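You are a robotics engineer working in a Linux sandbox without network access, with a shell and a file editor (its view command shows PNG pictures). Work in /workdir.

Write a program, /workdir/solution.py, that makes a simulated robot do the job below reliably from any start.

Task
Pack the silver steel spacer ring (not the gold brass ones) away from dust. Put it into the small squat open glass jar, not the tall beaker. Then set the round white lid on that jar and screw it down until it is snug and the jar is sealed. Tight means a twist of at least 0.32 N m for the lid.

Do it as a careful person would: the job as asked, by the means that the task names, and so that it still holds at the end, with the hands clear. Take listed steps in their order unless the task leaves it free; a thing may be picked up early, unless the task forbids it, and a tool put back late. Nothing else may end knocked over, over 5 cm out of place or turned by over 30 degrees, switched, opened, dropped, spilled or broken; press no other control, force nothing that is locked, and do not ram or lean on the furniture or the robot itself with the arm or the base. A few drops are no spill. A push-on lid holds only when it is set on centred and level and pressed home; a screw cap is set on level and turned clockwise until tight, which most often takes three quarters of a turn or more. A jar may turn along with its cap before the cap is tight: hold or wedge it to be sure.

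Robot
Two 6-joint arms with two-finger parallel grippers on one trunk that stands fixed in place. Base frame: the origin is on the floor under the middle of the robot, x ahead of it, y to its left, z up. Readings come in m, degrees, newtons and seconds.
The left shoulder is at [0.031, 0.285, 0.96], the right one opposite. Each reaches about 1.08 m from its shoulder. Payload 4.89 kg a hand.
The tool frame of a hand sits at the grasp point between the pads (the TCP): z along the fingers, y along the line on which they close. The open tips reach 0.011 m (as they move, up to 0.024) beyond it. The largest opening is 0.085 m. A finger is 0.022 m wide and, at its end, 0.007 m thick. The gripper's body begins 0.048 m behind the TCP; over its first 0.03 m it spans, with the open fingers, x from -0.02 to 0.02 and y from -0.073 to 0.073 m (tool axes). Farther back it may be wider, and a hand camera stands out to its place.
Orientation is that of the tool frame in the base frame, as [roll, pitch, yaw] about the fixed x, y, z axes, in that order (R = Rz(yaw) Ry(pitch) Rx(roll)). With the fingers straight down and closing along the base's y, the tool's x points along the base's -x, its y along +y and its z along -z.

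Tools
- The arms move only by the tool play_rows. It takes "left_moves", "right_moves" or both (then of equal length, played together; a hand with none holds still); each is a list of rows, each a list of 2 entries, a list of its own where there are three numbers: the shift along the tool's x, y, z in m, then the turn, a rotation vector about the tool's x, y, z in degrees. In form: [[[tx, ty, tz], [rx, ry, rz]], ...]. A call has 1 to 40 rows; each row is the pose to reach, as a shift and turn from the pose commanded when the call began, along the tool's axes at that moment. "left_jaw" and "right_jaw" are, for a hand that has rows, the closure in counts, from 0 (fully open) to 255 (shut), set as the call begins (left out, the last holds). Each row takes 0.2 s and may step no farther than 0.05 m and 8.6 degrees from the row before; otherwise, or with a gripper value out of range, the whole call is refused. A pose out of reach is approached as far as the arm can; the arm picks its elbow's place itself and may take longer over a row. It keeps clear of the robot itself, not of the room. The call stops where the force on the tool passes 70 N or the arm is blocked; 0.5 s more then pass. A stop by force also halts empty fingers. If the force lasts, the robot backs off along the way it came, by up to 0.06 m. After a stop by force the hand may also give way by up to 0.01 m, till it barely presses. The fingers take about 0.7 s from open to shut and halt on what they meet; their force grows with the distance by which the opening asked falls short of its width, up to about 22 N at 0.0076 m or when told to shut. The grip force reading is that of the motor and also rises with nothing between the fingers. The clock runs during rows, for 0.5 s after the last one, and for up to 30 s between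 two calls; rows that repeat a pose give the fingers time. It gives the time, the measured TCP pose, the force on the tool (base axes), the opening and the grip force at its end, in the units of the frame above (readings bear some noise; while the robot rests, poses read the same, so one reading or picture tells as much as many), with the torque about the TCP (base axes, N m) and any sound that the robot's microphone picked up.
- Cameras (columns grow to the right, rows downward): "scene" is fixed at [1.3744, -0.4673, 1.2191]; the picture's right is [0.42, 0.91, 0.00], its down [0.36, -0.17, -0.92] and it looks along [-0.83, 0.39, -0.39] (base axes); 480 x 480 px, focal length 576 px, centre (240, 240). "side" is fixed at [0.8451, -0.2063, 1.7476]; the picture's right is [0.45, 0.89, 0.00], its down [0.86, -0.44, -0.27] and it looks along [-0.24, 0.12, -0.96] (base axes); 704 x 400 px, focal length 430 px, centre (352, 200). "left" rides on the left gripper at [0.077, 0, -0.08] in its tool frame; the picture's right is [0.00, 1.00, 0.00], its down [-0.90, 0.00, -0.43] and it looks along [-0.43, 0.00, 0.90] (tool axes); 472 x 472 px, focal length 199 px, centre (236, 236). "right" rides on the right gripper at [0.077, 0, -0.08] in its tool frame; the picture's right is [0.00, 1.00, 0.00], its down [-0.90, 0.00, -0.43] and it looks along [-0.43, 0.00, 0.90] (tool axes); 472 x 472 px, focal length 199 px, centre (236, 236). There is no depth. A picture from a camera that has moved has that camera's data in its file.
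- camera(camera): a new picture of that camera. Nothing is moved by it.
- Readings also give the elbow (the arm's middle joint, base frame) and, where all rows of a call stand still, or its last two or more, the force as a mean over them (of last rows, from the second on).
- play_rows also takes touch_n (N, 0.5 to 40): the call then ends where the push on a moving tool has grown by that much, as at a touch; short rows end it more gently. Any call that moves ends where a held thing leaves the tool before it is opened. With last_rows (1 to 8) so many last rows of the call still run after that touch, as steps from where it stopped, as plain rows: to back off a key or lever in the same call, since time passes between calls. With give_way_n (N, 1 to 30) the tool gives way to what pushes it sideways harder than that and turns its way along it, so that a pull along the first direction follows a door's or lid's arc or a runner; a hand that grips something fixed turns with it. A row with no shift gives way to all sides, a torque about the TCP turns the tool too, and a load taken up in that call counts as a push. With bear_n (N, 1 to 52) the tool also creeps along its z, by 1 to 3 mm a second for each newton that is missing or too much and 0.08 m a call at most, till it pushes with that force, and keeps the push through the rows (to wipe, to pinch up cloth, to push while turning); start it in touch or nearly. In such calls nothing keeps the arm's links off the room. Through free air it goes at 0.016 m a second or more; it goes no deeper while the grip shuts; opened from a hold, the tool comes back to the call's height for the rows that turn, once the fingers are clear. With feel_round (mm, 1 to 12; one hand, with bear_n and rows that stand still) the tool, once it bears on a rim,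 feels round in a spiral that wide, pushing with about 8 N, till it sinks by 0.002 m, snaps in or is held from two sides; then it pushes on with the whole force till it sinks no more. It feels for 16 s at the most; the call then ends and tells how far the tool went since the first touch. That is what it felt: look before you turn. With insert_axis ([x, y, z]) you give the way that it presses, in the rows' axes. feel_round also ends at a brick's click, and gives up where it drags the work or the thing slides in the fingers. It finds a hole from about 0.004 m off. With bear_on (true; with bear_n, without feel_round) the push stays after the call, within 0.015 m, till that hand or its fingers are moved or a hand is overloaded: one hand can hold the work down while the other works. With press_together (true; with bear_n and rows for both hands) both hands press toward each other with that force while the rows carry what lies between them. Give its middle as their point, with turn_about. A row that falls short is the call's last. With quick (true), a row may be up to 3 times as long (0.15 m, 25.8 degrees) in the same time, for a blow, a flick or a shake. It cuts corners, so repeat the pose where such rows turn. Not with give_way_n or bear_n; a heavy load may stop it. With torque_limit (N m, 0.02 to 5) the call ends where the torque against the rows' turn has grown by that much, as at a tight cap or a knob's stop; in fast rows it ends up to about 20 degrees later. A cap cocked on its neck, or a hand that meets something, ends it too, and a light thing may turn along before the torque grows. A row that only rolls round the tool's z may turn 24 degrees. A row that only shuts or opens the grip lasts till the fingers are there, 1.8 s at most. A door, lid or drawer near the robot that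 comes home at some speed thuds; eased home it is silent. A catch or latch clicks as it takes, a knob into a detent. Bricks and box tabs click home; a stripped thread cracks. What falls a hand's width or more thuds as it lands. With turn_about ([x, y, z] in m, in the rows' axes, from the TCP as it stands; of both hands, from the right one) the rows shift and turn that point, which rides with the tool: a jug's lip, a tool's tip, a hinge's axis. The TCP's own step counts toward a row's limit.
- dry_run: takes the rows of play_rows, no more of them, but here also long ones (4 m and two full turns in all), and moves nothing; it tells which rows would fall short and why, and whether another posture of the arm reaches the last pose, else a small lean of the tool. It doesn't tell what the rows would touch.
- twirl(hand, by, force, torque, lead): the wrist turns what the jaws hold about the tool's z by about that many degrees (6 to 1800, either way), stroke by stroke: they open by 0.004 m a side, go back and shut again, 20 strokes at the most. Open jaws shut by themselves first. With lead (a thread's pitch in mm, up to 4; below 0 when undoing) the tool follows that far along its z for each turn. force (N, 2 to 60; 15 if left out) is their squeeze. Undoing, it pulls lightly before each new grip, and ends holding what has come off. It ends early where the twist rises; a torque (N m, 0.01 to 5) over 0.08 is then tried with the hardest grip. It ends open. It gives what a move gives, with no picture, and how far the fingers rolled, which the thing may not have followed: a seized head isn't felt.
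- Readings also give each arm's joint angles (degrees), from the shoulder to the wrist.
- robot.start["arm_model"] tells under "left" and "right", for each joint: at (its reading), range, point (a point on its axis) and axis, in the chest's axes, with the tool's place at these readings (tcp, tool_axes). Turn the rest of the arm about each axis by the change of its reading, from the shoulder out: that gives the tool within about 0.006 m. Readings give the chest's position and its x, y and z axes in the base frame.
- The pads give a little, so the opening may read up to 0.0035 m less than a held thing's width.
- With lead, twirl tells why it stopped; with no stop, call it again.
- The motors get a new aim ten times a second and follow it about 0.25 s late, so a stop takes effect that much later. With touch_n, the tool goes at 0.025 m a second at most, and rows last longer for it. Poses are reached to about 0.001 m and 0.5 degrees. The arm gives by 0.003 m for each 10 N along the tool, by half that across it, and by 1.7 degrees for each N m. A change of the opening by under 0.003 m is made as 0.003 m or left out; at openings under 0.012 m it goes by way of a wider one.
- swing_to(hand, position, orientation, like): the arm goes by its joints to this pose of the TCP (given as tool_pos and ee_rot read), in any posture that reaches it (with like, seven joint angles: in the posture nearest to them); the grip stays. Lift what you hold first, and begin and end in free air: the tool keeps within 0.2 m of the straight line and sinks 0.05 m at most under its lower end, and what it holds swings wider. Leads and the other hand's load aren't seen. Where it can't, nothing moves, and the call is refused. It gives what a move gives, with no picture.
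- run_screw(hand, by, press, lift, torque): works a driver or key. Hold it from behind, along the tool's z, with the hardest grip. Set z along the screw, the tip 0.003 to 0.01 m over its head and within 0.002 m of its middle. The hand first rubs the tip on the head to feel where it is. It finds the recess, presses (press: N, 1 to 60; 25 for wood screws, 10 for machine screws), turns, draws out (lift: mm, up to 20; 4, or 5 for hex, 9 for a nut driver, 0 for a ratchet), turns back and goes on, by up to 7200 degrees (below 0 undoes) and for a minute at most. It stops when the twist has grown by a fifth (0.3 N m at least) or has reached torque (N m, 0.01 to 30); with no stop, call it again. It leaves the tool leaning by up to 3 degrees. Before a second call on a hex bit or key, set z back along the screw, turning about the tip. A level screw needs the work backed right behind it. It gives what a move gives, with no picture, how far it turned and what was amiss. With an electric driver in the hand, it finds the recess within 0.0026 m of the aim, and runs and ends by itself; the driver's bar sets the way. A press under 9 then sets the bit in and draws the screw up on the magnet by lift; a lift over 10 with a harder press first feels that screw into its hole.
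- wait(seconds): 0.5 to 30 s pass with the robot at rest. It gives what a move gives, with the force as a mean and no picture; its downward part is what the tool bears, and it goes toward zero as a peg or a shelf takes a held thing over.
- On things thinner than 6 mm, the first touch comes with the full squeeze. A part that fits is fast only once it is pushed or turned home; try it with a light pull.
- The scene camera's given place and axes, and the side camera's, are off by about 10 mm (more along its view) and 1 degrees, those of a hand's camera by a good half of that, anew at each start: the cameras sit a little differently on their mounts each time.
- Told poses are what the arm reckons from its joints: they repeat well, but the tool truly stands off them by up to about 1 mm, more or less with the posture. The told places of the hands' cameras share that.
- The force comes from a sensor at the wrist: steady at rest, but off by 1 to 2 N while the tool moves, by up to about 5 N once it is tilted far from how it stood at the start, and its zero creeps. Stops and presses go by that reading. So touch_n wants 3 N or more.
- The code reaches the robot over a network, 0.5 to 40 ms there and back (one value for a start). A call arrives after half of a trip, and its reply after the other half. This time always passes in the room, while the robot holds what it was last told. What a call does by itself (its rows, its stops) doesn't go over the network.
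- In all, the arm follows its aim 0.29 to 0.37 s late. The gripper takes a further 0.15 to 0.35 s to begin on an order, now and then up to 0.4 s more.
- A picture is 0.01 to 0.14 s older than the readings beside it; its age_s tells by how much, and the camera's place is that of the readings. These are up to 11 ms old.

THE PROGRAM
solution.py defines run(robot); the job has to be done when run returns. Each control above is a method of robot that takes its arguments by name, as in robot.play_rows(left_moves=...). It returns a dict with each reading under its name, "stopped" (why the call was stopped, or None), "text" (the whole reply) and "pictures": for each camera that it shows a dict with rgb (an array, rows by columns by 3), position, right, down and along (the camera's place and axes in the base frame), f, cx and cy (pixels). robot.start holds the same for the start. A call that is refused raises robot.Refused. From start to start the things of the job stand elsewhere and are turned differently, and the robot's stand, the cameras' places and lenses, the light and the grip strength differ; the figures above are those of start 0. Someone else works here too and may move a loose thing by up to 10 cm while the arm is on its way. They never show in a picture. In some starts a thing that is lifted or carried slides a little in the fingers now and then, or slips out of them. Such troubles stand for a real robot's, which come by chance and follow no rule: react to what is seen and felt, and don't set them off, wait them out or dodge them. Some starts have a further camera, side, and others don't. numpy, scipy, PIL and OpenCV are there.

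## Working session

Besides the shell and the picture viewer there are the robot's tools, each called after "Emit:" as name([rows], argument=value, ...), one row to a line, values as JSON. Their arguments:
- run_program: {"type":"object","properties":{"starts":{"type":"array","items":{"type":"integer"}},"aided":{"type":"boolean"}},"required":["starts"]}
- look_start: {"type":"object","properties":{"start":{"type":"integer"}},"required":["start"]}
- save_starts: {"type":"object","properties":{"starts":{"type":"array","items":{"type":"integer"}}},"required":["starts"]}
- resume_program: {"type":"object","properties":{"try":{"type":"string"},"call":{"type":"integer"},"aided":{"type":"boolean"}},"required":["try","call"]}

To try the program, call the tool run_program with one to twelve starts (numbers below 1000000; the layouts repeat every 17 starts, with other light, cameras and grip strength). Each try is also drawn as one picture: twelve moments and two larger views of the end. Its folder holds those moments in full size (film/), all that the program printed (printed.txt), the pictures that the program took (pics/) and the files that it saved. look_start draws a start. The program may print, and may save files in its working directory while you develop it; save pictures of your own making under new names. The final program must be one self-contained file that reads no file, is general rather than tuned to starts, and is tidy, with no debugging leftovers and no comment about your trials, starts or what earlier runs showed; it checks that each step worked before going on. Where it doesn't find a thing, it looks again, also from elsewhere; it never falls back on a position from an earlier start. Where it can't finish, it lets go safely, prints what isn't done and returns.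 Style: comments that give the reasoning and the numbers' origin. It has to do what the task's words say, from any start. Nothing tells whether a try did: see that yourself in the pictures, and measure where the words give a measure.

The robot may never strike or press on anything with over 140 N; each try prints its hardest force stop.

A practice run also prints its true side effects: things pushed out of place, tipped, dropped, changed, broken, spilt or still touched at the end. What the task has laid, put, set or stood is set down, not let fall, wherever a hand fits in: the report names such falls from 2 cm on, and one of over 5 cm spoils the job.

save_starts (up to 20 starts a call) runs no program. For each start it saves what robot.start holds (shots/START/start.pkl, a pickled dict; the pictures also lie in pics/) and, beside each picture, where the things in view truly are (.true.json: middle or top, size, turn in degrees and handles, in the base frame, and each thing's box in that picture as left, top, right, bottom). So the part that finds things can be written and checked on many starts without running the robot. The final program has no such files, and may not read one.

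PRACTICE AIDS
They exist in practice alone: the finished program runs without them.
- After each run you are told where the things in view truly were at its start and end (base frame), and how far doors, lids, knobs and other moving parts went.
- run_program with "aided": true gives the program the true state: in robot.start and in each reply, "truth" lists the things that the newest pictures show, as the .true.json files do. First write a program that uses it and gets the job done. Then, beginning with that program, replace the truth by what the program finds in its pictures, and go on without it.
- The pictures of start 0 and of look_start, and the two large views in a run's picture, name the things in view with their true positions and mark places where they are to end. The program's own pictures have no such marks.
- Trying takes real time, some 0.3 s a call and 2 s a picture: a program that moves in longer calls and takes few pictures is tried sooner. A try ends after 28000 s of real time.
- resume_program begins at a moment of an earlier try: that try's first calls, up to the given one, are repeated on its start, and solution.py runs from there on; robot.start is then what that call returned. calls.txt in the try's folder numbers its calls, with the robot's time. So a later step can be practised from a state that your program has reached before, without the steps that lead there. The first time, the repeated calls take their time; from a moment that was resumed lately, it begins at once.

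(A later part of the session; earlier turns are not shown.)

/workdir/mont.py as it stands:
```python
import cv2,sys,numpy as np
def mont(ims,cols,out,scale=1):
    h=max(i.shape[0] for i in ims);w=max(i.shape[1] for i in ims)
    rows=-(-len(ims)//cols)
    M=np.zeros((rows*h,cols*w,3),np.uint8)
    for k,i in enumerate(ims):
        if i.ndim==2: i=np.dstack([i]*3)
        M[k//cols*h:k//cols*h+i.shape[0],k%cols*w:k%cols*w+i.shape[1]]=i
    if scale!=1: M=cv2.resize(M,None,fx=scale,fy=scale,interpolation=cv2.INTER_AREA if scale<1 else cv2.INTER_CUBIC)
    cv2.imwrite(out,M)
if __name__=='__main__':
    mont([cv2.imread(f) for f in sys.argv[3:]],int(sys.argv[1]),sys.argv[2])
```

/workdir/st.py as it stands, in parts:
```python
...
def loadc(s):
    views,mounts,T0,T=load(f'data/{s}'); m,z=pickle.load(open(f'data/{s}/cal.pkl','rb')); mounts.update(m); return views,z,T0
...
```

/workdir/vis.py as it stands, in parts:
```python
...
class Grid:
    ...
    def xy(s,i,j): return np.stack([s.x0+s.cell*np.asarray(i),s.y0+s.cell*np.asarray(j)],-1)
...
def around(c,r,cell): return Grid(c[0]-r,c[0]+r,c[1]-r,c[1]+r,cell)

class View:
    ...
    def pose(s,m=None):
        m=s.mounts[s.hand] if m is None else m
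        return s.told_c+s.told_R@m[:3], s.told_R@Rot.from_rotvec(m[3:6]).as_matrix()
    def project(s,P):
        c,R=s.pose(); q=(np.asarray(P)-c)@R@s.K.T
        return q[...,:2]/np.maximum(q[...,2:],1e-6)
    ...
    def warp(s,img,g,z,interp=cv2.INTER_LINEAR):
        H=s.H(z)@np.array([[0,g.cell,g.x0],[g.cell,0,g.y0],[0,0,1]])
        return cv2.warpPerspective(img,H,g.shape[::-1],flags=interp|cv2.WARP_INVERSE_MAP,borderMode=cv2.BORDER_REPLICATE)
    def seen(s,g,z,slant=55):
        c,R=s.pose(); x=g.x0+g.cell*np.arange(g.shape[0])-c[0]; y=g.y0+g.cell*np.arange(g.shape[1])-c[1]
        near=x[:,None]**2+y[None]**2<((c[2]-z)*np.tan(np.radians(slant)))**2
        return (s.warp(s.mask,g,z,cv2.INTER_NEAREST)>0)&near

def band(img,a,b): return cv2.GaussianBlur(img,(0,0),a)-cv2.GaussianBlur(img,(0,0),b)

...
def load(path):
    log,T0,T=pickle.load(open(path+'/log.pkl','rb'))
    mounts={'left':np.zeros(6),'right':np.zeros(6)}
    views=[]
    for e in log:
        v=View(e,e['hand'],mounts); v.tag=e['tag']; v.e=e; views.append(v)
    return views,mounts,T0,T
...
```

```bash
cd /workdir && cat st.py st2.py cal2.py; cat solution.py; ls runs | tail -30
```

```text
from vis import *
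def loadc(s):
    views,mounts,T0,T=load(f'data/{s}'); m,z=pickle.load(open(f'data/{s}/cal.pkl','rb')); mounts.update(m); return views,z,T0
def agree(views,g,z,win=1.5,eps=0.02):
    n=np.zeros(g.shape,np.float32); s1=n.copy(); s2=n.copy()
    for v in views:
        m=v.seen(g,z,50); t=v.warp(v.tex,g,z)*m
        n+=m; s1+=t; s2+=t*t
    cross=cv2.GaussianBlur((s1*s1-s2)/np.maximum(n*(n-1),1),(0,0),win); own=cv2.GaussianBlur(s2/np.maximum(n,1),(0,0),win)
    return cross/(own+eps**2)*(n>=3),n
def relief(views,g,z0):
    for v in views: v.tex=band(v.log,0.7,2.5)
    hs=np.arange(0,0.251,0.005)
    S=np.array([agree(views,g,z0+h)[0] for h in hs])
    votes=np.zeros(S.shape,np.uint8)
    for v in views:
        best=np.zeros(v.log.shape,np.float32); Hs=[v.H(z0+h)@np.array([[0,g.cell,g.x0],[g.cell,0,g.y0],[0,0,1]]) for h in hs]
        for k,H in enumerate(Hs): best=np.maximum(best,cv2.warpPerspective(S[k],H,best.shape[::-1]))
        for k,h in enumerate(hs): votes[k]+=(S[k]>=v.warp(best,g,z0+h)-0.03)&v.seen(g,z0+h,50)
    N=np.array([sum(v.seen(g,z0+h,50).astype(np.uint8) for v in views) for h in hs])
    return hs,S,votes,N
def show(h):
    im=cv2.applyColorMap(np.clip(h/0.2*255,0,255).astype(np.uint8),cv2.COLORMAP_TURBO); im[h<=0]=0
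    return im[::-1,::-1].copy()
if __name__=='__main__':
  ims=[]
  for s,g in((5,Grid(0.15,0.85,-0.6,0.75,0.003)),(8,Grid(0.55,1.25,-0.35,1.0,0.003)),(11,Grid(0.55,1.25,-0.6,0.75,0.003))):
    views,z,T0=loadc(s); sv=[v for v in views if v.tag!='start' and v.seen(g,z).any()]
    t=time.time(); hs,S,votes,N=relief(sv,g,z); print(time.time()-t,len(sv))
    acc=0;n=0
    for v in sv:
        m=v.seen(g,z); acc=acc+v.warp(v.rgb,g,z).astype(float)*m[...,None]; n=n+m
    ims.append((acc/np.maximum(n,1)[...,None]).astype(np.uint8)[::-1,::-1,::-1].copy())
    ims.append(show(S[0]*0.2))
    for th,fr in((0.35,0.5),(0.5,0.6)):
        ims.append(show((((S>th)&(votes>=fr*N))*hs[:,None,None]).max(0)))
  mont(ims,4,'v/m.png')
from st import *
def depth(v,others,z0,top=0.24):
    c=v.pose()[0]; size=v.log.shape[::-1]; size=(size[0],396)
    a=v.tex[:396]; blur=lambda x:cv2.blur(x,(5,5))
    aa=blur(a*a)+0.02**2
    top=min(top,c[2]-z0-0.09)
    zs=c[2]-1/np.linspace(1/(c[2]-z0),1/(c[2]-z0-top),int(199*0.05*(1/(c[2]-z0-top)-1/(c[2]-z0))/0.8)+2)
    S=[]
    for z in zs:
        Hi=np.linalg.inv(v.H(z)); num=0; n=0
        for o in others:
            H=o.H(z)@Hi
            b=cv2.warpPerspective(o.tex,H,size,flags=cv2.WARP_INVERSE_MAP|cv2.INTER_LINEAR)
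            m=cv2.warpPerspective(o.mask,H,size,flags=cv2.WARP_INVERSE_MAP|cv2.INTER_NEAREST)
            num=num+m*2*blur(a*b)/(aa+blur(b*b)); n=n+m
        S.append(num/np.maximum(n,2))
    S=np.array(S); k=S.argmax(0); best=S.max(0)
    return zs[k],best,S[0]
if __name__=='__main__':
  ims=[]
  for s,tag in((22,'steel spacer0.99'),(22,'steel spacer0.93'),(25,'steel spacer0.99'),(28,'crystal jar0.99')):
    views,z,T0=loadc(s); sv=[v for v in views if v.tag==tag]
    for v in sv: v.tex=band(v.log,0.7,2.5)
    for i in(2,6):
        v=sv[i]; t=time.time(); Z,best,flat=depth(v,[sv[j] for j in(i-2,i-1,i+1,i+2)],z); print(time.time()-t)
        ok=(best>0.5)&(v.mask[:396]>0)
        ims+=[v.rgb[:396,:,::-1],show(np.where(ok,np.where(best-flat>0.15,Z-z,0)+0.002,0))[::-1,::-1]]
  mont(ims,4,'v/m.png')
from vis import *
import io,contextlib
for s in (17,18,22,23,25,28):
    views,mounts,T0,T=load(f'data/{s}')
    g=Grid(0.1,1.25,-0.9,1.0,0.002)
    for sv in ([v for v in views if v.tag=='first'],views):
        with contextlib.redirect_stdout(io.StringIO()): z=calibrate(sv,mounts,0.76,g)
        print(s,round(z,4),np.round(np.r_[mounts['left'],mounts['right']]*1000,1))
    pickle.dump((mounts,z),open(f'data/{s}/cal.pkl','wb'))
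import numpy as np, pickle, time
from scipy.spatial.transform import Rotation as Rot
np.set_printoptions(precision=4,suppress=True,linewidth=200)
def pose(r,h):
    return np.array(r[h+'_tool_pos']), Rot.from_euler('xyz',r[h+'_ee_rot'],degrees=True).as_matrix()
def down(yaw,tilt=0,spin=0):
    return Rot.from_euler('ZYZ',[yaw,-tilt,spin],degrees=True).as_matrix()@np.diag([-1.,1,-1])
def truth(r):
    out={}
    for t in r['truth']:
        if t['name']=='lid' and t['size'][0]<0.04: continue
        out[t['name']]=t
    return out
class B:
    def __init__(s,robot): s.r=robot; s.last=robot.start; s.log=[]
    def rep(s,h,tag=''):
        L=s.last
        print(tag,h,'t',L['time'],'p',L[h+'_tool_pos'],L[h+'_ee_rot'],'F',L[h+'_ft_force'],'T',L[h+'_ft_torque'],'w',L[h+'_width'],L[h+'_grip_force'],[l[:170] for l in L['text'].split('\n') if not l.startswith(('left','right','chest','time'))])
    def move(s,h,p,R,step=0.04,hold=0,rot=8,**kw):
        p0,R0=pose(s.last,h)
        d=R0.T@(np.array(p)-p0); w=Rot.from_matrix(R0.T@R).as_rotvec(degrees=True)
        n=int(max(1,np.ceil(np.linalg.norm(d)/step),np.ceil(np.linalg.norm(w)/rot)))
        rows=[[list(d*k/n),list(w*k/n)] for k in range(1,n+1)]
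        rows+=[rows[-1]]*hold
        s.last=s.r.play_rows(**{h+'_moves':rows},**kw)
        s.rep(h,'move '+str(np.round(p,4)))
        return s.last
    def spin(s,h,deg,step=8,dz=0,**kw):
        n=int(np.ceil(abs(deg)/step))
        s.last=s.r.play_rows(**{h+'_moves':[[[0,0,dz*k/n],[0,0,deg*k/n]] for k in range(1,n+1)]},**kw); s.rep(h,'spin %d'%deg)
    def jaw(s,h,c,n=1):
        s.last=s.r.play_rows(**{h+'_moves':[[[0,0,0],[0,0,0]]]*n,h+'_jaw':c}); s.rep(h,'jaw %d'%c)
    def shot(s,c,show=()):
        r=s.r.camera(camera=c); 
        s.log.append((c,dict(r['pictures'][c]),pose(s.last,c) if c in('left','right') else None,r.get('truth')))
        if 'truth' in r:
            print('   TRUTH',[(n,t['centre'],t['yaw'],t['tilt']) for n,t in truth(r).items() if n in ('lid','crystal jar')])
        return r
def ik(h,p,R,flip=1):
    s=1 if h=='right' else -1
    z=R[:,2]; W=np.array(p)-0.242*z-np.array([0.06,-0.42*s,0.96])
    psi=np.arctan2(W[1],W[0])-np.arcsin(s*0.134/np.hypot(W[0],W[1]))
    f=np.array([np.cos(psi),np.sin(psi),0]); n=np.array([-f[1],f[0],0])
    q6=flip*np.arccos(s*z@n); pp=np.arctan2(-flip*z@f,-flip*z[2])
    d5=f*np.cos(pp)-np.array([0,0,np.sin(pp)])
    w=W-0.1*d5; a,u=w@f,w[2]
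    c=(a*a+u*u-.425**2-.392**2)/(2*.425*.392)
    if abs(c)>1: return None
    q4=np.arccos(c); q2=np.arctan2(a,u)-np.arctan2(.392*np.sin(q4),.425+.392*c)
    q5=(np.degrees(q2+q4-pp)+76)%360-76
    q7=s*np.arctan2(np.cross(z,-d5)@R[:,0],-d5@R[:,0])
    q=np.degrees([s*psi,q2,0,q4,0,q6,q7]); q[4]=q5
    return q
def swing(b,h,p,R,flip):
    q=ik(h,p,R,flip); print('want',q)
    b.last=b.r.swing_to(hand=h,position=list(p),orientation=list(Rot.from_matrix(R).as_euler('xyz',degrees=True)),like=list(q)); b.rep(h,'swing'); print(b.last[h+'_joint angles'])
def ori(h,p,tilt,spin):
    s=1 if h=='right' else -1
    az=np.degrees(np.arctan2(p[1]+0.42*s,p[0]-0.06))
    return down(az,tilt,spin)
def go(b,targets):
    d={}
    for h,(p,R) in targets.items():
        p0,R0=pose(b.last,h); d[h]=(R0.T@(np.array(p)-p0),Rot.from_matrix(R0.T@R).as_rotvec(degrees=True))
    n=int(max(max(np.ceil(np.linalg.norm(a)/0.045),np.ceil(np.linalg.norm(w)/8.4),1) for a,w in d.values()))
    b.last=b.r.play_rows(**{h+'_moves':[[list(a*min(k,n)/n),list(w*min(k,n)/n)] for k in range(1,n+3)] for h,(a,w) in d.items()})
    if b.last['stopped']: print(b.last['stopped'][:100])
def snap(b,h,tag):
    r=b.r.camera(camera=h)
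    b.log.append(dict(r['pictures'][h],hand=h,tag=tag,pose=pose(b.last,h),width=b.last[h+'_width']))
    for n,t in truth(r).items():
        if n in('lid','steel spacer','crystal jar'): b.T[n]=t['centre']
def run(robot):
    b=B(robot); b.T={n:t['centre'] for n,t in truth(robot.start).items() if n in('lid','steel spacer','crystal jar')}
    st={h:np.r_[pose(b.last,h)[0][:2],1.08] for h in('left','right')}
    for spin in(-75,-45,-15,15,45,75):
        go(b,{h:(p,ori(h,p,10,spin)) for h,p in st.items()}); snap(b,'left','first'); snap(b,'right','first')
    park={'left':([0.5,0.45,1.1],down(0)),'right':([0.5,-0.45,1.1],down(0))}
    go(b,park); T0=dict(b.T)
    if 'lid' not in T0: print('no lid')
    for n in('steel spacer','crystal jar','lid'):
        c=b.T[n]; T0[n]=c
        h='left' if c[1]>0 else 'right'
        for z,spins in((0.99,range(-140,141,35)),(0.93,range(140,-141,-35))):
            if z<0.95 and n=='lid': continue
            p=np.array([c[0],c[1],z])
            for tilt in range(0,50,5):
                q=ik(h,p,ori(h,c,tilt,0))
                if q is not None and q[3]>20: break
            for spin in spins:
                go(b,{h:(p,ori(h,c,tilt,spin))}); snap(b,h,n+str(z)); b.log[-1]['truth']=dict(b.T)
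        go(b,{h:([p[0]-0.03,p[1],1.0],ori(h,c,tilt,0))}); go(b,{h:park[h]})
    pickle.dump((b.log,T0,b.T),open('log.pkl','wb'))
002_start0
003_start0
004_start0
005_start0
006_start0
007_start0
008_start0
008_start1
008_start11
008_start5
008_start6
008_start8
009_start10
009_start12
009_start13
009_start14
009_start15
009_start16
009_start2
009_start3
009_start4
009_start7
009_start9
010_start17
010_start18
010_start22
010_start23
010_start25
010_start28
```

```bash
cd /workdir && python3 mont.py 2 v/m.png start0/pics/000_scene.png start0/pics/000_side.png start0/pics/000_left.png start0/pics/000_right.png; ls shots/0 shots/0/pics; python3 -c "
import pickle
s=pickle.load(open('shots/0/start.pkl','rb'))
print(s.keys()); print(s['arm_model'])
"; cat shots/0/pics/*side*.true.json | head -c 5000
```

```text
shots/0:
pics
start.pkl

shots/0/pics:
000_left.json
000_left.png
000_left.true.json
000_right.json
000_right.png
000_right.true.json
000_scene.json
000_scene.png
000_scene.true.json
000_side.json
000_side.png
000_side.true.json
dict_keys(['stopped', 'text', 'time', 'left_tool_pos', 'left_ee_rot', 'left_ft_force', 'left_ft_torque', 'left_width', 'left_grip_force', 'left_joint angles', 'left_elbow', 'right_tool_pos', 'right_ee_rot', 'right_ft_force', 'right_ft_torque', 'right_width', 'right_grip_force', 'right_joint angles', 'right_elbow', 'chest position', 'chest axes', 'pictures', 'arm_model'])
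{'left': {'at': [12.11, 2.95, 0.0, 95.54, 98.51, 89.99, 12.09], 'range': [[-170.0, 170.0], [-95.0, 112.0], [0.0, 0.0], [2.0, 164.0], [-66.0, 273.0], [-170.0, 170.0], [-175.0, 175.0]], 'point': [[0.06, 0.42, 0.0], [0.0311, 0.2851, 0.0], [0.0311, 0.2851, 0.0], [0.0799, 0.4086, 0.4244], [0.459, 0.3273, 0.3665], [0.4324, 0.2031, 0.3665], [0.5302, 0.1821, 0.2666]], 'axis': [[0.0, 0.0, -1.0], [0.2097, 0.9778, 0.0], [0.0, 0.0, 0.0], [0.2097, 0.9778, 0.0], [-0.2097, -0.9778, 0.0], [0.9778, -0.2097, 0.0003], [-0.0002, 0.0003, 1.0]], 'slides': [False, False, False, False, False, False, False], 'tcp': [0.5302, 0.182, 0.1245], 'tool_axes': [[-1.0, 0.0003, -0.0002], [0.0003, 1.0, -0.0003], [0.0002, -0.0003, -1.0]]}, 'right': {'at': [-2.23, 1.78, 0.0, 91.88, 93.67, 89.97, -2.21], 'range': [[-170.0, 170.0], [-95.0, 112.0], [0.0, 0.0], [2.0, 164.0], [-66.0, 273.0], [-170.0, 170.0], [-175.0, 175.0]], 'point': [[0.06, -0.42, 0.0], [0.0654, -0.2821, 0.0], [0.0654, -0.2821, 0.0], [0.0735, -0.4135, 0.4248], [0.4644, -0.4288, 0.3997], [0.4693, -0.3019, 0.3997], [0.5693, -0.3057, 0.2997]], 'axis': [[0.0, 0.0, 1.0], [0.039, 0.9992, 0.0], [0.0, 0.0, 0.0], [0.039, 0.9992, 0.0], [-0.039, -0.9992, 0.0], [-0.9992, 0.039, 0.0], [0.0001, 0.0006, -1.0]], 'slides': [False, False, False, False, False, False, False], 'tcp': [0.5693, -0.3056, 0.1577], 'tool_axes': [[-1.0, 0.0005, -0.0001], [0.0005, 1.0, 0.0006], [0.0001, 0.0006, -1.0]]}}
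{"time_s": 0.0, "things": [{"name": "steel spacer", "centre": [0.814, -0.4, 0.765], "size": [0.025, 0.025, 0.011], "yaw": 159.0, "tilt": 0, "foot_top_z": [0.76, 0.771], "box": [258, 340, 270, 352]}, {"name": "crystal jar", "centre": [0.73, 0.132, 0.786], "size": [0.052, 0.052, 0.053], "yaw": -114.0, "tilt": 0, "foot_top_z": [0.76, 0.813], "box": [444, 192, 468, 216]}]}
```

View /workdir/v/m.png

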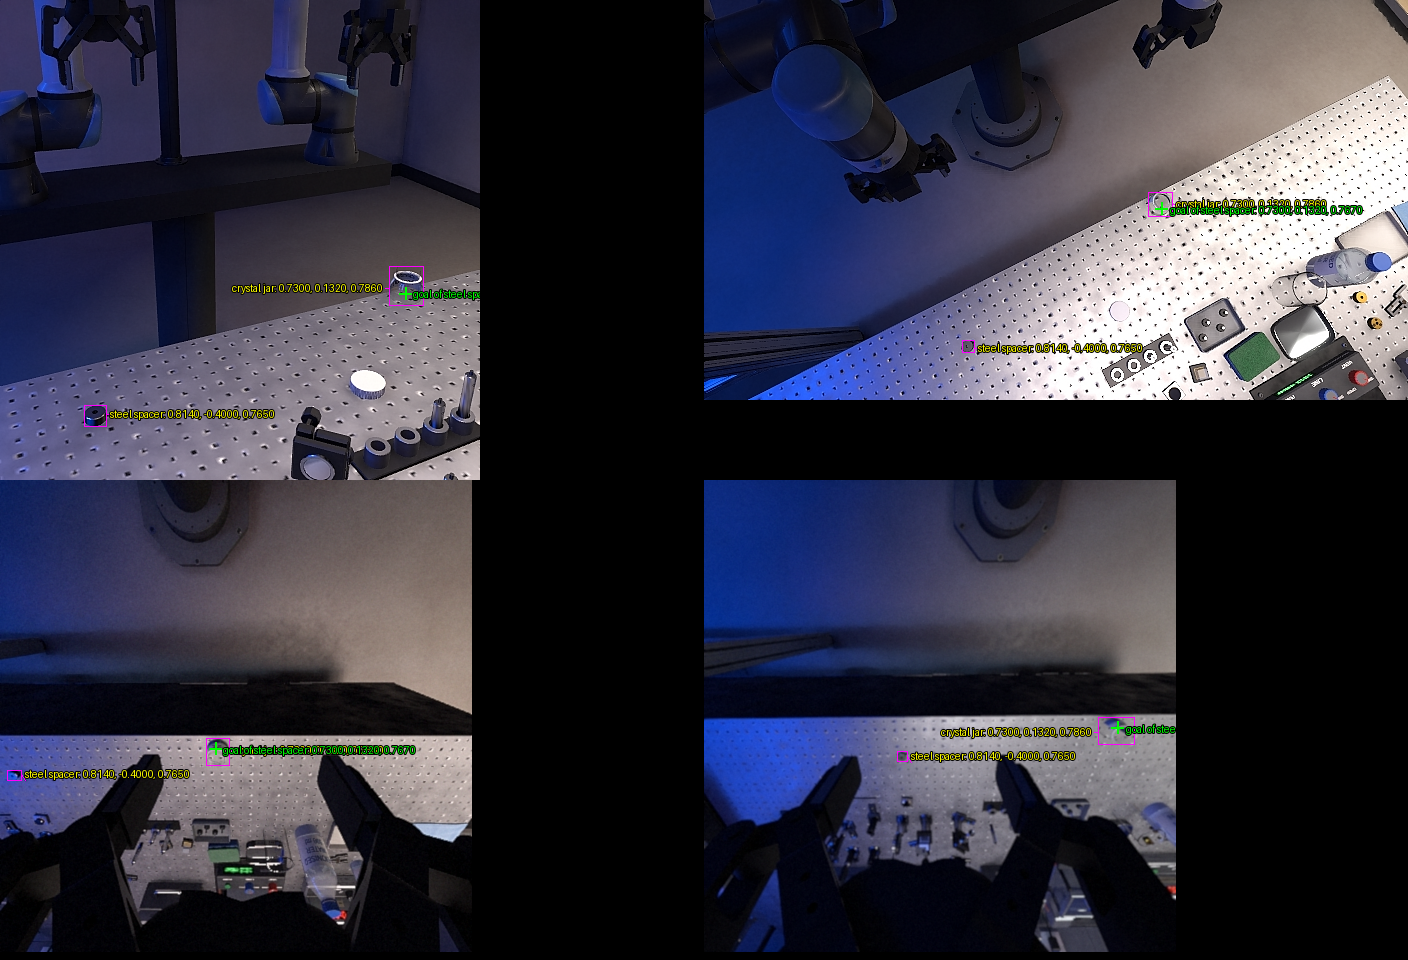

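```bash
cd /workdir && cat > t1.py <<'E'
from st import *
ims=[]
for s in range(17):
    views,z,T0=loadc(s)
    print(s,round(z,4),{k:np.round(v,3).tolist() for k,v in T0.items()}, len(views))
print(set(v.tag for v in views)); print(views[40].e.keys())
for v in views: print(v.tag,v.hand,np.round(v.e['pose'][0],3),np.round(v.e['pose'][1][:,2],2),np.round(v.e['pose'][1][:,0],2)) if v.tag!='survey' else 0
for s in (0,5,8,11,6,3):
    views,z,T0=loadc(s)
    sv=[v for v in views if v.tag=='survey']
    g=Grid(0.1,1.25,-1.0,1.1,0.003); acc=0;n=0
    for v in sv:
        m=v.seen(g,z); acc=acc+v.warp(v.rgb,g,z).astype(float)*m[...,None]; n=n+m
    ims.append((acc/np.maximum(n,1)[...,None]).astype(np.uint8)[::-1,::-1,::-1].copy())
mont(ims,2,'v/m.png')
E
python3 t1.py
```

```text
0 0.7601 {'steel spacer': [0.814, -0.4, 0.765], 'crystal jar': [0.73, 0.132, 0.786], 'lid': [0.9, -0.07, 0.766]} 43
1 0.7609 {'steel spacer': [0.81, 0.083, 0.765], 'crystal jar': [0.895, 0.172, 0.786], 'lid': [0.95, -0.02, 0.766]} 43
2 0.7608 {'steel spacer': [0.752, -0.091, 0.765], 'crystal jar': [0.801, 0.032, 0.786], 'lid': [0.9, 0.03, 0.766]} 43
3 0.7604 {'steel spacer': [0.802, -0.276, 0.765], 'crystal jar': [0.924, -0.121, 0.786], 'lid': [0.95, -0.02, 0.766]} 43
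4 0.76 {'steel spacer': [0.78, -0.084, 0.765], 'crystal jar': [0.81, 0.025, 0.786], 'lid': [0.95, -0.02, 0.766]} 43
5 0.7577 {'steel spacer': [0.588, -0.1, 0.765], 'crystal jar': [0.246, 0.15, 0.786], 'lid': [0.4, 0.13, 0.766]} 43
6 0.761 {'steel spacer': [0.969, -0.378, 0.765], 'crystal jar': [0.807, 0.077, 0.786], 'lid': [0.95, -0.07, 0.766]} 43
7 0.7606 {'steel spacer': [0.795, -0.254, 0.765], 'crystal jar': [0.815, 0.098, 0.786], 'lid': [0.95, -0.07, 0.766]} 43
8 0.7591 {'steel spacer': [0.961, 0.631, 0.765], 'crystal jar': [0.594, 0.59, 0.786], 'lid': [0.721, 0.693, 0.766]} 43
9 0.7597 {'steel spacer': [0.907, -0.165, 0.765], 'crystal jar': [0.791, 0.223, 0.786], 'lid': [0.95, 0.03, 0.766]} 43
10 0.7596 {'steel spacer': [0.929, -0.075, 0.765], 'crystal jar': [0.798, 0.199, 0.786], 'lid': [0.9, 0.03, 0.766]} 43
11 0.7615 {'steel spacer': [0.908, -0.154, 0.765], 'crystal jar': [0.983, 0.333, 0.786], 'lid': [0.95, 0.03, 0.766]} 43
12 0.7597 {'steel spacer': [0.892, -0.197, 0.765], 'crystal jar': [0.76, 0.183, 0.786], 'lid': [0.9, 0.03, 0.766]} 43
13 0.7606 {'steel spacer': [0.829, -0.194, 0.765], 'crystal jar': [0.946, 0.084, 0.786], 'lid': [0.95, -0.02, 0.766]} 43
14 0.7604 {'steel spacer': [0.771, -0.244, 0.765], 'crystal jar': [0.745, 0.009, 0.786], 'lid': [0.9, -0.02, 0.766]} 43
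15 0.7599 {'steel spacer': [0.855, -0.22, 0.765], 'crystal jar': [0.762, -0.023, 0.786], 'lid': [0.9, 0.03, 0.766]} 43
16 0.7589 {'steel spacer': [0.826, 0.079, 0.765], 'crystal jar': [0.898, 0.129, 0.786], 'lid': [0.9, 0.03, 0.766]} 43
{'survey', 'crystal jar', 'start', 'lid', 'steel spacer'}
dict_keys(['position', 'right', 'down', 'along', 'f', 'cx', 'cy', 'age_s', 'rgb', 'hand', 'tag', 'pose', 'width', 'truth'])
start left [0.571 0.27  1.026] [ 0.  0. -1.] [-1.  0.  0.]
start right [ 0.525 -0.198  1.107] [-0.  0. -1.] [-1. -0.  0.]
steel spacer left [0.826 0.079 0.94 ] [-0.  0. -1.] [-0.1  1.   0. ]
steel spacer left [0.826 0.079 0.93 ] [-0. -0. -1.] [-0.91  0.41  0.  ]
steel spacer left [0.826 0.079 0.92 ] [ 0. -0. -1.] [-0.81 -0.59 -0.  ]
crystal jar left [0.885 0.134 0.94 ] [ 0.08 -0.04 -1.  ] [-0.19  0.98 -0.05]
crystal jar left [0.886 0.133 0.93 ] [ 0.08 -0.03 -1.  ] [-0.94  0.33 -0.09]
crystal jar left [0.898 0.129 0.92 ] [-0. -0. -1.] [-0.75 -0.66  0.  ]
lid left [0.872 0.043 0.94 ] [ 0.16 -0.07 -0.98] [-0.09  0.99 -0.09]
lid left [0.874 0.042 0.93 ] [ 0.15 -0.08 -0.99] [-0.89  0.42 -0.17]
lid left [0.876 0.041 0.92 ] [ 0.16 -0.08 -0.98] [-0.81 -0.58 -0.09]
```

View /workdir/v/m.png

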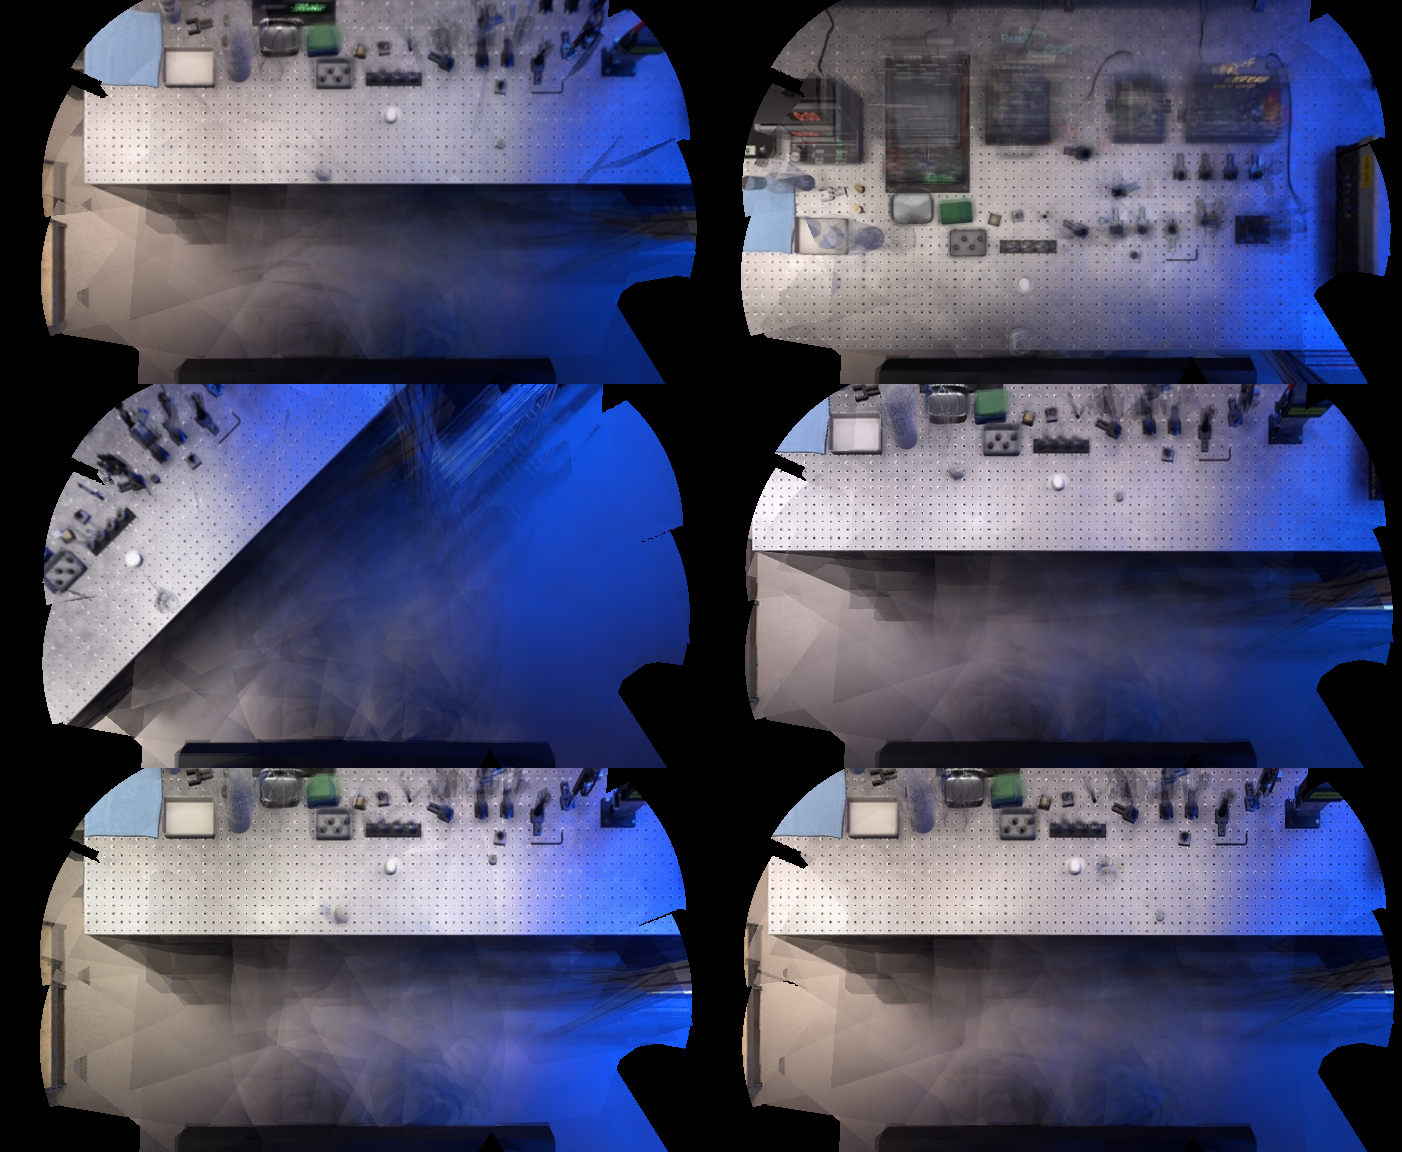

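```bash
cd /workdir && cat > p1.py <<'E'
from vis import *
def match(a,b,z,reach):
    """ties between two views"""
    mid=(a.pose()[0]+b.pose()[0])/2; g=around(mid,0.55,0.002)
    A,B=(band(v.warp(v.log,g,z),0.8,3) for v in(a,b))
    half=13; k=2*half+1
    ok=cv2.erode((a.seen(g,z,60)&b.seen(g,z,60)).astype(np.uint8),np.ones((k+4,k+4)),borderValue=0)
    out=[]; m=half+reach
    for i in range(m,g.shape[0]-m,22):
        for j in range(m,g.shape[1]-m,22):
            if not ok[i,j]: continue
            T=A[i-half:i+half+1,j-half:j+half+1]
            r=cv2.matchTemplate(B[i-m:i+m+1,j-m:j+m+1],T,cv2.TM_CCOEFF_NORMED)
            u,w=np.unravel_index(r.argmax(),r.shape)
            if r[u,w]<0.7 or not(0<u<2*reach and 0<w<2*reach): continue
            du=.5*(r[u-1,w]-r[u+1,w])/(r[u-1,w]-2*r[u,w]+r[u+1,w]); dw=.5*(r[u,w-1]-r[u,w+1])/(r[u,w-1]-2*r[u,w]+r[u,w+1])
            out.append([a.id,b.id,*a.project(np.r_[g.xy(i,j),z]),*b.project(np.r_[g.xy(i+u-reach+du,j+w-reach+dw),z])])
    return out
def solve(views,t,mounts,z,z0,zs,scales):
    t=np.array(t)
    C=np.array([v.told_c for v in views]); R=np.array([v.told_R for v in views]); side=np.array([v.hand=='right' for v in views]).astype(int)
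    Ki=np.linalg.inv(views[0].K); a,b=t[:,0].astype(int),t[:,1].astype(int)
    ra=np.c_[t[:,2:4],np.ones(len(t))]@Ki.T; rb=np.c_[t[:,4:6],np.ones(len(t))]@Ki.T
    def gap(x):
        m=x[:12].reshape(2,6)[side]; c=C+np.einsum('nij,nj->ni',R,m[:,:3]); Q=R@Rot.from_rotvec(m[:,3:]).as_matrix()
        def hit(i,r):
            d=np.einsum('nij,nj->ni',Q[i],r); return c[i,:2]+d[:,:2]*((x[12]-c[i,2])/d[:,2])[:,None]
        return hit(a,ra)-hit(b,rb)
    x=np.r_[mounts['left'],mounts['right'],z]; x0=np.r_[np.zeros(12),z0]; sig=np.r_[np.tile([.005]*3+[.008]*3,2),zs]
    for scale in scales:
        e=gap(x); w=1/(1+(e**2).sum(1)/scale**2)/0.002
        J=np.stack([(gap(x+1e-5*d)-e)/1e-5*w[:,None] for d in np.eye(13)],-1).reshape(-1,13)
        x=x+np.linalg.lstsq(np.r_[J,np.diag(1/sig)],np.r_[-(e*w[:,None]).ravel(),(x0-x)/sig],rcond=None)[0]
    mounts['left'],mounts['right']=x[:6],x[6:12]
    print(len(t),'med %.2f'%(np.median(abs(gap(x)))*1000),np.round(x*1000,1))
    return x[12]
if __name__=='__main__':
  for s in (17,18,22,23,25,28):
    views,mounts,T0,T=load(f'data/{s}'); z=0.765; ties=[]; t0=time.time()
    for i,v in enumerate(views): v.id=i
    old=[]
    for tag in ('first','steel spacer','crystal jar','lid'):
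        for h in('left','right'):
            sv=[v for v in views if v.tag.startswith(tag) and v.hand==h]
            if not sv: continue
            t=sum((match(a,b,z,6) for a,b in zip(sv,sv[1:])),[])
            if len(t)<10: continue
            z=solve(views,ties+t,mounts,z,0.765,0.01,[.008,.004,.002,.001,.001])
            pairs=list(zip(sv,sv[1:]))+list(zip(sv,sv[3:]))+list(zip(sv,sv[::-1]))[:len(sv)//2]
            if old: pairs+=[(v,min(old,key=lambda o:np.linalg.norm(o.told_c-v.told_c))) for v in sv[::3]]
            ties+=sum((match(a,b,z,4) for a,b in pairs),[])
            z=solve(views,ties,mounts,z,0.765,0.01,[.003,.002,.001,.0007,.0007]); old+=sv
    z=solve(views,ties,mounts,0.76,0.76,0.0001,[.003,.002,.001,.0007,.0007])
    print(s,time.time()-t0)
    pickle.dump((mounts,z),open(f'data/{s}/cal.pkl','wb'))
E
python3 p1.py | awk 'NR%1==0' | cut -c1-130
```

```text
413 med 0.18 [  6.5  -1.8   0.7  -2.3   1.   -0.3   0.    0.    0.    0.    0.    0.  766.2]
938 med 0.18 [  6.5  -2.    1.1  -2.7   0.7  -0.5  -0.    0.    0.    0.    0.    0.  766.8]
1224 med 0.19 [  6.5  -2.5   1.6  -2.6   0.5  -0.1   1.1   4.1   1.5   0.4 -12.2  -5.2 764.7]
1610 med 0.20 [  6.5  -2.6   0.6  -2.7   0.7  -0.4   1.7   4.3   1.3   1.2 -12.8  -6.8 763.2]
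2363 med 0.19 [  6.8  -2.1  -3.3  -2.6  -0.1   1.2   1.6   2.7   5.    1.2 -12.5  -7.2 760.4]
3585 med 0.18 [  6.9  -1.8  -4.2  -2.6  -0.8   2.7   1.6   2.8   5.    1.1 -12.9  -5.9 761.1]
4165 med 0.18 [  7.   -1.9  -4.1  -2.6  -1.2   3.4   1.7   2.6   5.6   1.2 -13.1  -5.6 760.5]
5364 med 0.18 [  7.1  -2.3  -4.9  -3.1  -1.4   3.6   1.7   1.9   6.9   1.2 -13.6  -4.5 759.1]
5888 med 0.18 [  7.2  -2.5  -4.4  -3.   -1.6   4.1   1.7   1.7   7.5   1.3 -13.6  -4.4 758.6]
6498 med 0.19 [  7.1  -2.2  -4.9  -3.   -1.3   3.3   1.7   2.    7.    1.3 -13.6  -4.4 759.2]
6498 med 0.19 [  7.1  -1.9  -5.7  -3.   -1.1   2.8   1.7   2.3   6.2   1.3 -13.6  -4.5 760. ]
17 4.264113187789917
255 med 0.29 [ -3.8   5.2   0.4  -9.7   1.4   3.7  -0.    0.    0.    0.    0.    0.  762.9]
664 med 0.25 [ -3.9   4.4   0.2 -11.3   1.3   5.3  -0.    0.    0.    0.    0.    0.  763.5]
859 med 0.26 [ -3.8   4.7  -0.1 -11.3   0.8   6.5  -0.6   1.8   0.7  -2.4   2.3   1.7 764.6]
1166 med 0.27 [ -3.8   3.9   0.6 -11.3   0.7   6.7  -0.8   1.   -1.1  -3.3   2.8   1.3 761.5]
1812 med 0.24 [ -3.5   3.8   0.9 -11.4   0.3   6.7  -0.9   1.3  -1.8  -3.3   3.5  -0.3 761.9]
3010 med 0.22 [ -3.8   2.2   3.9 -11.4   1.9   3.1  -0.8  -0.1   0.6  -3.3   2.7   1.6 758.1]
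3831 med 0.21 [ -3.8   2.    4.4 -11.4   1.9   3.2  -0.8  -0.3   0.9  -3.3   2.7   1.5 757.7]
5239 med 0.21 [ -3.7   2.6   3.2 -11.3   1.6   3.6  -0.8   0.3  -0.1  -3.3   2.7   1.5 758.9]
5849 med 0.22 [ -3.7   2.6   3.2 -11.3   1.6   3.6  -1.2  -0.2   0.2  -3.9   3.1   1.9 758.8]
6432 med 0.22 [ -3.7   2.8   2.7 -11.3   1.7   3.4  -1.4   0.5  -2.1  -3.9   3.7   0.9 759.4]
6432 med 0.22 [ -3.7   3.1   2.1 -11.3   1.7   3.3  -1.4   0.9  -3.2  -3.9   4.    0.4 760. ]
18 4.189161062240601
568 med 0.36 [ -5.2   0.6   0.6   6.4 -10.1  -3.8  -0.    0.    0.    0.    0.    0.  767.3]
1090 med 0.31 [ -5.5   1.2   0.1   7.1  -9.3  -4.6   0.    0.    0.    0.    0.    0.  766.2]
1601 med 0.31 [ -5.5   2.    0.9   7.6  -9.1  -5.    3.2   2.4   0.9  12.8  -0.1  -2.  770.8]
2059 med 0.28 [ -5.4   1.9   0.8   7.1  -9.3  -4.6   3.4   2.7   1.3  13.1  -0.6  -1.4 771. ]
2545 med 0.27 [ -5.5   1.5   1.8   7.5  -9.2  -4.8   3.5   2.9  -0.1  13.3  -0.9  -0.9 769.6]
3505 med 0.26 [ -5.5   0.6   0.1   7.1  -9.3  -4.7   4.    0.3   5.2  13.3  -3.3   3.9 763. ]
4272 med 0.23 [ -5.4   1.   -1.9   7.5  -9.5  -5.4   4.1  -0.2   6.2  13.5  -4.    5.4 761.8]
5295 med 0.22 [ -5.2   0.6  -1.7   6.8 -10.1  -4.8   4.1  -0.3   6.4  13.3  -4.1   5.7 761.4]
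5972 med 0.21 [ -5.2   0.3  -0.9   7.  -10.2  -4.5   4.2  -0.6   7.1  13.5  -4.6   6.8 760.6]
6697 med 0.20 [ -5.1   0.3  -1.1   6.8 -10.4  -4.1   4.2  -0.6   6.9  13.3  -4.4   6.4 760.7]
6697 med 0.20 [ -5.1  -0.   -0.5   6.7 -10.4  -4.1   4.3  -0.9   7.4  13.3  -4.7   7.1 760. ]
22 4.2199342250823975
185 med 0.29 [ -4.8   1.9   1.4  -1.8   1.3   1.7   0.    0.    0.    0.    0.    0.  763.2]
448 med 0.28 [ -5.5   1.8   1.6  -2.    1.9   1.9   0.    0.    0.    0.    0.    0.  763.4]
574 med 0.35 [ -5.6   1.6   2.1  -1.9   1.9   2.2   4.3   2.1   0.7   6.6   2.7   0.3 762.8]
641 med 0.31 [ -5.5   1.5   1.5  -2.    1.9   1.8   5.    4.3   1.4  10.4   1.9  -0.1 761.3]
1379 med 0.22 [ -5.6   1.    1.9  -1.9   1.9   2.2   5.5   4.4  -0.4  10.6   0.5   2.2 759.1]
2531 med 0.19 [ -5.6   0.9   1.3  -2.    1.9   1.8   5.6   4.6  -0.9  10.8  -0.1   3.8 758.2]
3169 med 0.18 [ -5.6   1.4  -0.8  -1.8   1.7   2.3   5.7   4.1   0.   10.9  -0.6   4.5 757.2]
4378 med 0.19 [ -5.4   2.6  -2.6  -1.5   0.3   5.2   5.6   5.2  -2.2  10.9  -0.1   3.7 759.7]
4990 med 0.20 [ -5.4   3.   -3.6  -1.6   0.4   5.2   5.8   5.6  -2.9  11.1  -1.    5.3 760.6]
5637 med 0.20 [ -5.4   3.2  -4.1  -1.6   0.3   5.3   5.8   5.9  -3.7  11.3  -1.1   5.5 761. ]
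5637 med 0.20 [ -5.4   2.7  -3.1  -1.6   0.3   5.2   5.8   5.5  -2.8  11.3  -0.8   4.9 760. ]
23 4.20917272567749
393 med 0.37 [ -2.1   0.    2.7   6.9   5.    2.6   0.    0.    0.    0.    0.    0.  765.1]
803 med 0.22 [ -2.8   0.1   2.8   7.1   6.7   1.3   0.    0.    0.    0.    0.    0.  765.4]
897 med 0.24 [ -2.9   0.4   4.    7.2   7.1   0.8  -2.   -1.2  -0.    0.2   3.2   2.2 767.9]
1047 med 0.26 [ -2.8   0.6   2.9   7.1   6.7   1.4  -2.6  -2.4  -0.1  -1.4   4.3   2.  767.9]
1600 med 0.25 [ -2.8  -0.    5.6   7.2   7.    0.9  -2.7  -2.5   0.3  -1.5   4.4   1.9 768. ]
2313 med 0.24 [ -3.   -2.4   8.4   6.9   8.5  -2.8  -2.7  -3.7  -0.5  -1.4   4.2   2.  760.8]
2859 med 0.22 [ -3.   -2.5   8.7   7.    8.6  -2.9  -2.8  -3.9  -0.1  -1.4   4.4   1.8 760.4]
3935 med 0.22 [ -3.   -2.4   8.5   7.1   8.4  -2.9  -2.7  -3.8  -0.5  -1.4   4.2   2.  760.4]
4375 med 0.21 [ -3.   -2.4   8.7   7.2   8.5  -3.   -2.8  -3.9  -0.1  -1.4   4.4   1.8 760.3]
4946 med 0.20 [ -3.   -2.3   8.5   7.1   8.5  -2.8  -2.7  -3.8  -0.5  -1.4   4.2   2.  760.4]
4946 med 0.20 [ -3.   -2.5   8.8   7.1   8.5  -2.9  -2.7  -3.8  -0.5  -1.4   4.2   2.  760. ]
25 3.8082287311553955
343 med 0.20 [  3.2   4.7   2.8  -1.3  10.4   3.7   0.    0.    0.    0.    0.    0.  761.9]
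816 med 0.20 [  2.5   4.8   2.7  -1.4  12.7   1.5   0.    0.    0.    0.    0.    0.  764.3]
958 med 0.22 [  2.5   5.5   3.7  -1.3  13.    1.    4.9  -3.9  -0.8   2.7  -1.6  -2.2 769.2]
1051 med 0.22 [  2.5   5.5   3.   -1.4  12.7   1.6   4.6  -5.   -1.1   1.2  -0.8  -2.7 768.7]
1790 med 0.20 [  2.5   4.2   3.1  -1.3  13.    0.9   5.6  -5.6  -6.4   1.   -1.5  -3.7 761. ]
3158 med 0.19 [  2.6   4.    2.4  -1.4  12.7   1.5   5.2  -5.6  -7.8   1.    1.   -9.6 759.8]
3964 med 0.20 [  2.7   4.2   2.9  -1.3  12.    3.    5.2  -5.   -9.1   1.    0.9  -9.5 761.3]
5046 med 0.21 [  3.2   4.5   1.4  -1.4   9.1   8.9   5.2  -5.3  -8.5   1.    0.9  -9.5 760.6]
5619 med 0.22 [  3.3   4.5   1.4  -1.4   8.8   9.6   5.2  -5.3  -8.4   1.    1.   -9.6 760.6]
6242 med 0.23 [  3.2   4.6   1.   -1.4   9.1   8.8   5.2  -5.2  -8.8   1.    0.8  -9.4 760.8]
6242 med 0.23 [  3.2   4.3   1.6  -1.4   9.1   8.9   5.2  -5.5  -8.1   1.    0.9  -9.5 760. ]
28 3.970761299133301
```

```bash
cd /workdir && cat > p2.py <<'E'
from st import *
def field(views,g,z,eps):
    F=0;n=0
    for v in views:
        im=cv2.GaussianBlur(v.warp(v.log,g,z),(0,0),0.8); m=v.seen(g,z,55)
        d=cv2.Sobel(im,cv2.CV_32F,0,1,scale=1/8)+1j*cv2.Sobel(im,cv2.CV_32F,1,0,scale=1/8)
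        d/=g.cell*1000
        F=F+m*d*d/(abs(d)**2+eps**2); n=n+m
    return F/np.maximum(n,1),n
def ring(F,g,r):
    k=int(r/g.cell)+3; i,j=np.mgrid[-k:k+1,-k:k+1]; d=i+1j*j
    K=np.maximum(0,1-abs(abs(d)-r/g.cell))*np.exp(2j*np.angle(d)); K/=abs(K).sum()
    return cv2.filter2D(F.real.astype(np.float32),-1,K.real)+cv2.filter2D(F.imag.astype(np.float32),-1,K.imag)
if __name__=='__main__':
  ims=[]
  for name,hs,rs in(('steel spacer',np.arange(0,.0201,.001),np.arange(.002,.0161,.0005)),('lid',np.arange(0,.0201,.001),np.arange(.014,.0281,.0005)),('crystal jar',np.arange(0,.0601,.002),np.arange(.014,.0281,.0005))):
    tot=0
    for s in(17,18,22,23,25,28):
        views,z,T0=loadc(s); sv=[v for v in views if v.tag.startswith(name)]
        g=around(T0[name],0.035,0.0005); c=g.shape[0]//2
        S=np.array([[ring(F,g,r)[c-4:c+5,c-4:c+5] for r in rs] for F in (field(sv,g,z+h,0.02)[0] for h in hs)])
        k=np.unravel_index(S.argmax(),S.shape); print(name,s,hs[k[0]],rs[k[1]],(k[2]-4)*.5,(k[3]-4)*.5,S.max())
        tot=tot+S[:,:,k[2],k[3]]/6
        v=sv[len(sv)//4 if name=='lid' else 13]
        ims.append(cv2.resize(v.warp(v.rgb,g,z+hs[k[0]])[:,:,::-1],(200,200)))
    ims.append(cv2.resize(cv2.applyColorMap(np.clip(tot*255,0,255).astype(np.uint8),cv2.COLORMAP_TURBO)[::-1],(200,200),interpolation=0))
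    print(np.round(rs*1000,1))
    from scipy.ndimage import maximum_filter
    for a,b in np.argwhere((tot==maximum_filter(tot,3))&(tot>0.25)): print('  peak',hs[a],rs[b],tot[a,b])
  mont(ims,7,'v/m.png')
E
python3 p2.py
```

```text
steel spacer 17 0.012 0.0035 -0.5 0.0 0.85855514
steel spacer 18 0.012 0.0035 -1.0 0.0 0.79681313
steel spacer 22 0.012 0.0035 -0.5 -1.0 0.84145224
steel spacer 23 0.012 0.0035 0.5 -1.5 0.7729942
steel spacer 25 0.012 0.0035 0.0 0.5 0.7297767
steel spacer 28 0.012 0.0035 -0.5 -1.0 0.7483529
[ 2.   2.5  3.   3.5  4.   4.5  5.   5.5  6.   6.5  7.   7.5  8.   8.5  9.   9.5 10.  10.5 11.  11.5 12.  12.5 13.  13.5 14.  14.5 15.  15.5 16. ]
  peak 0.005 0.0135 0.590908
  peak 0.006 0.002 0.3578467
  peak 0.012 0.0035 0.791324
  peak 0.012 0.0115 0.62164426
lid 17 0.011 0.020500000000000004 -0.5 0.0 0.6530899
lid 18 0.012 0.020500000000000004 0.0 0.0 0.51788116
lid 22 0.015 0.021500000000000005 -0.5 0.5 0.816329
lid 23 0.011 0.020500000000000004 1.0 -1.0 0.4270094
lid 25 0.015 0.021000000000000005 0.5 0.5 0.72296965
lid 28 0.012 0.020500000000000004 1.0 -1.0 0.6415448
[14.  14.5 15.  15.5 16.  16.5 17.  17.5 18.  18.5 19.  19.5 20.  20.5 21.  21.5 22.  22.5 23.  23.5 24.  24.5 25.  25.5 26.  26.5 27.  27.5 28. ]
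  peak 0.007 0.023000000000000007 0.5704757
  peak 0.013000000000000001 0.021000000000000005 0.6038516
crystal jar 17 0.042 0.021500000000000005 0.5 0.0 0.774704
crystal jar 18 0.042 0.021500000000000005 -1.0 0.0 0.71586776
crystal jar 22 0.04 0.019000000000000003 -0.5 0.5 0.8464142
crystal jar 23 0.04 0.021500000000000005 0.5 0.0 0.73192286
crystal jar 25 0.04 0.019000000000000003 0.0 0.0 0.8148347
crystal jar 28 0.04 0.021500000000000005 1.0 -0.5 0.68979466
[14.  14.5 15.  15.5 16.  16.5 17.  17.5 18.  18.5 19.  19.5 20.  20.5 21.  21.5 22.  22.5 23.  23.5 24.  24.5 25.  25.5 26.  26.5 27.  27.5 28. ]
  peak 0.014 0.024500000000000008 0.5977453
  peak 0.016 0.02750000000000001 0.67345256
  peak 0.026000000000000002 0.02600000000000001 0.67439044
  peak 0.034 0.020000000000000004 0.6671408
  peak 0.04 0.019000000000000003 0.7321503
  peak 0.042 0.021500000000000005 0.72896886
  peak 0.044 0.0175 0.6000197
  peak 0.044 0.020000000000000004 0.6808138
  peak 0.05 0.018500000000000003 0.5806549
```

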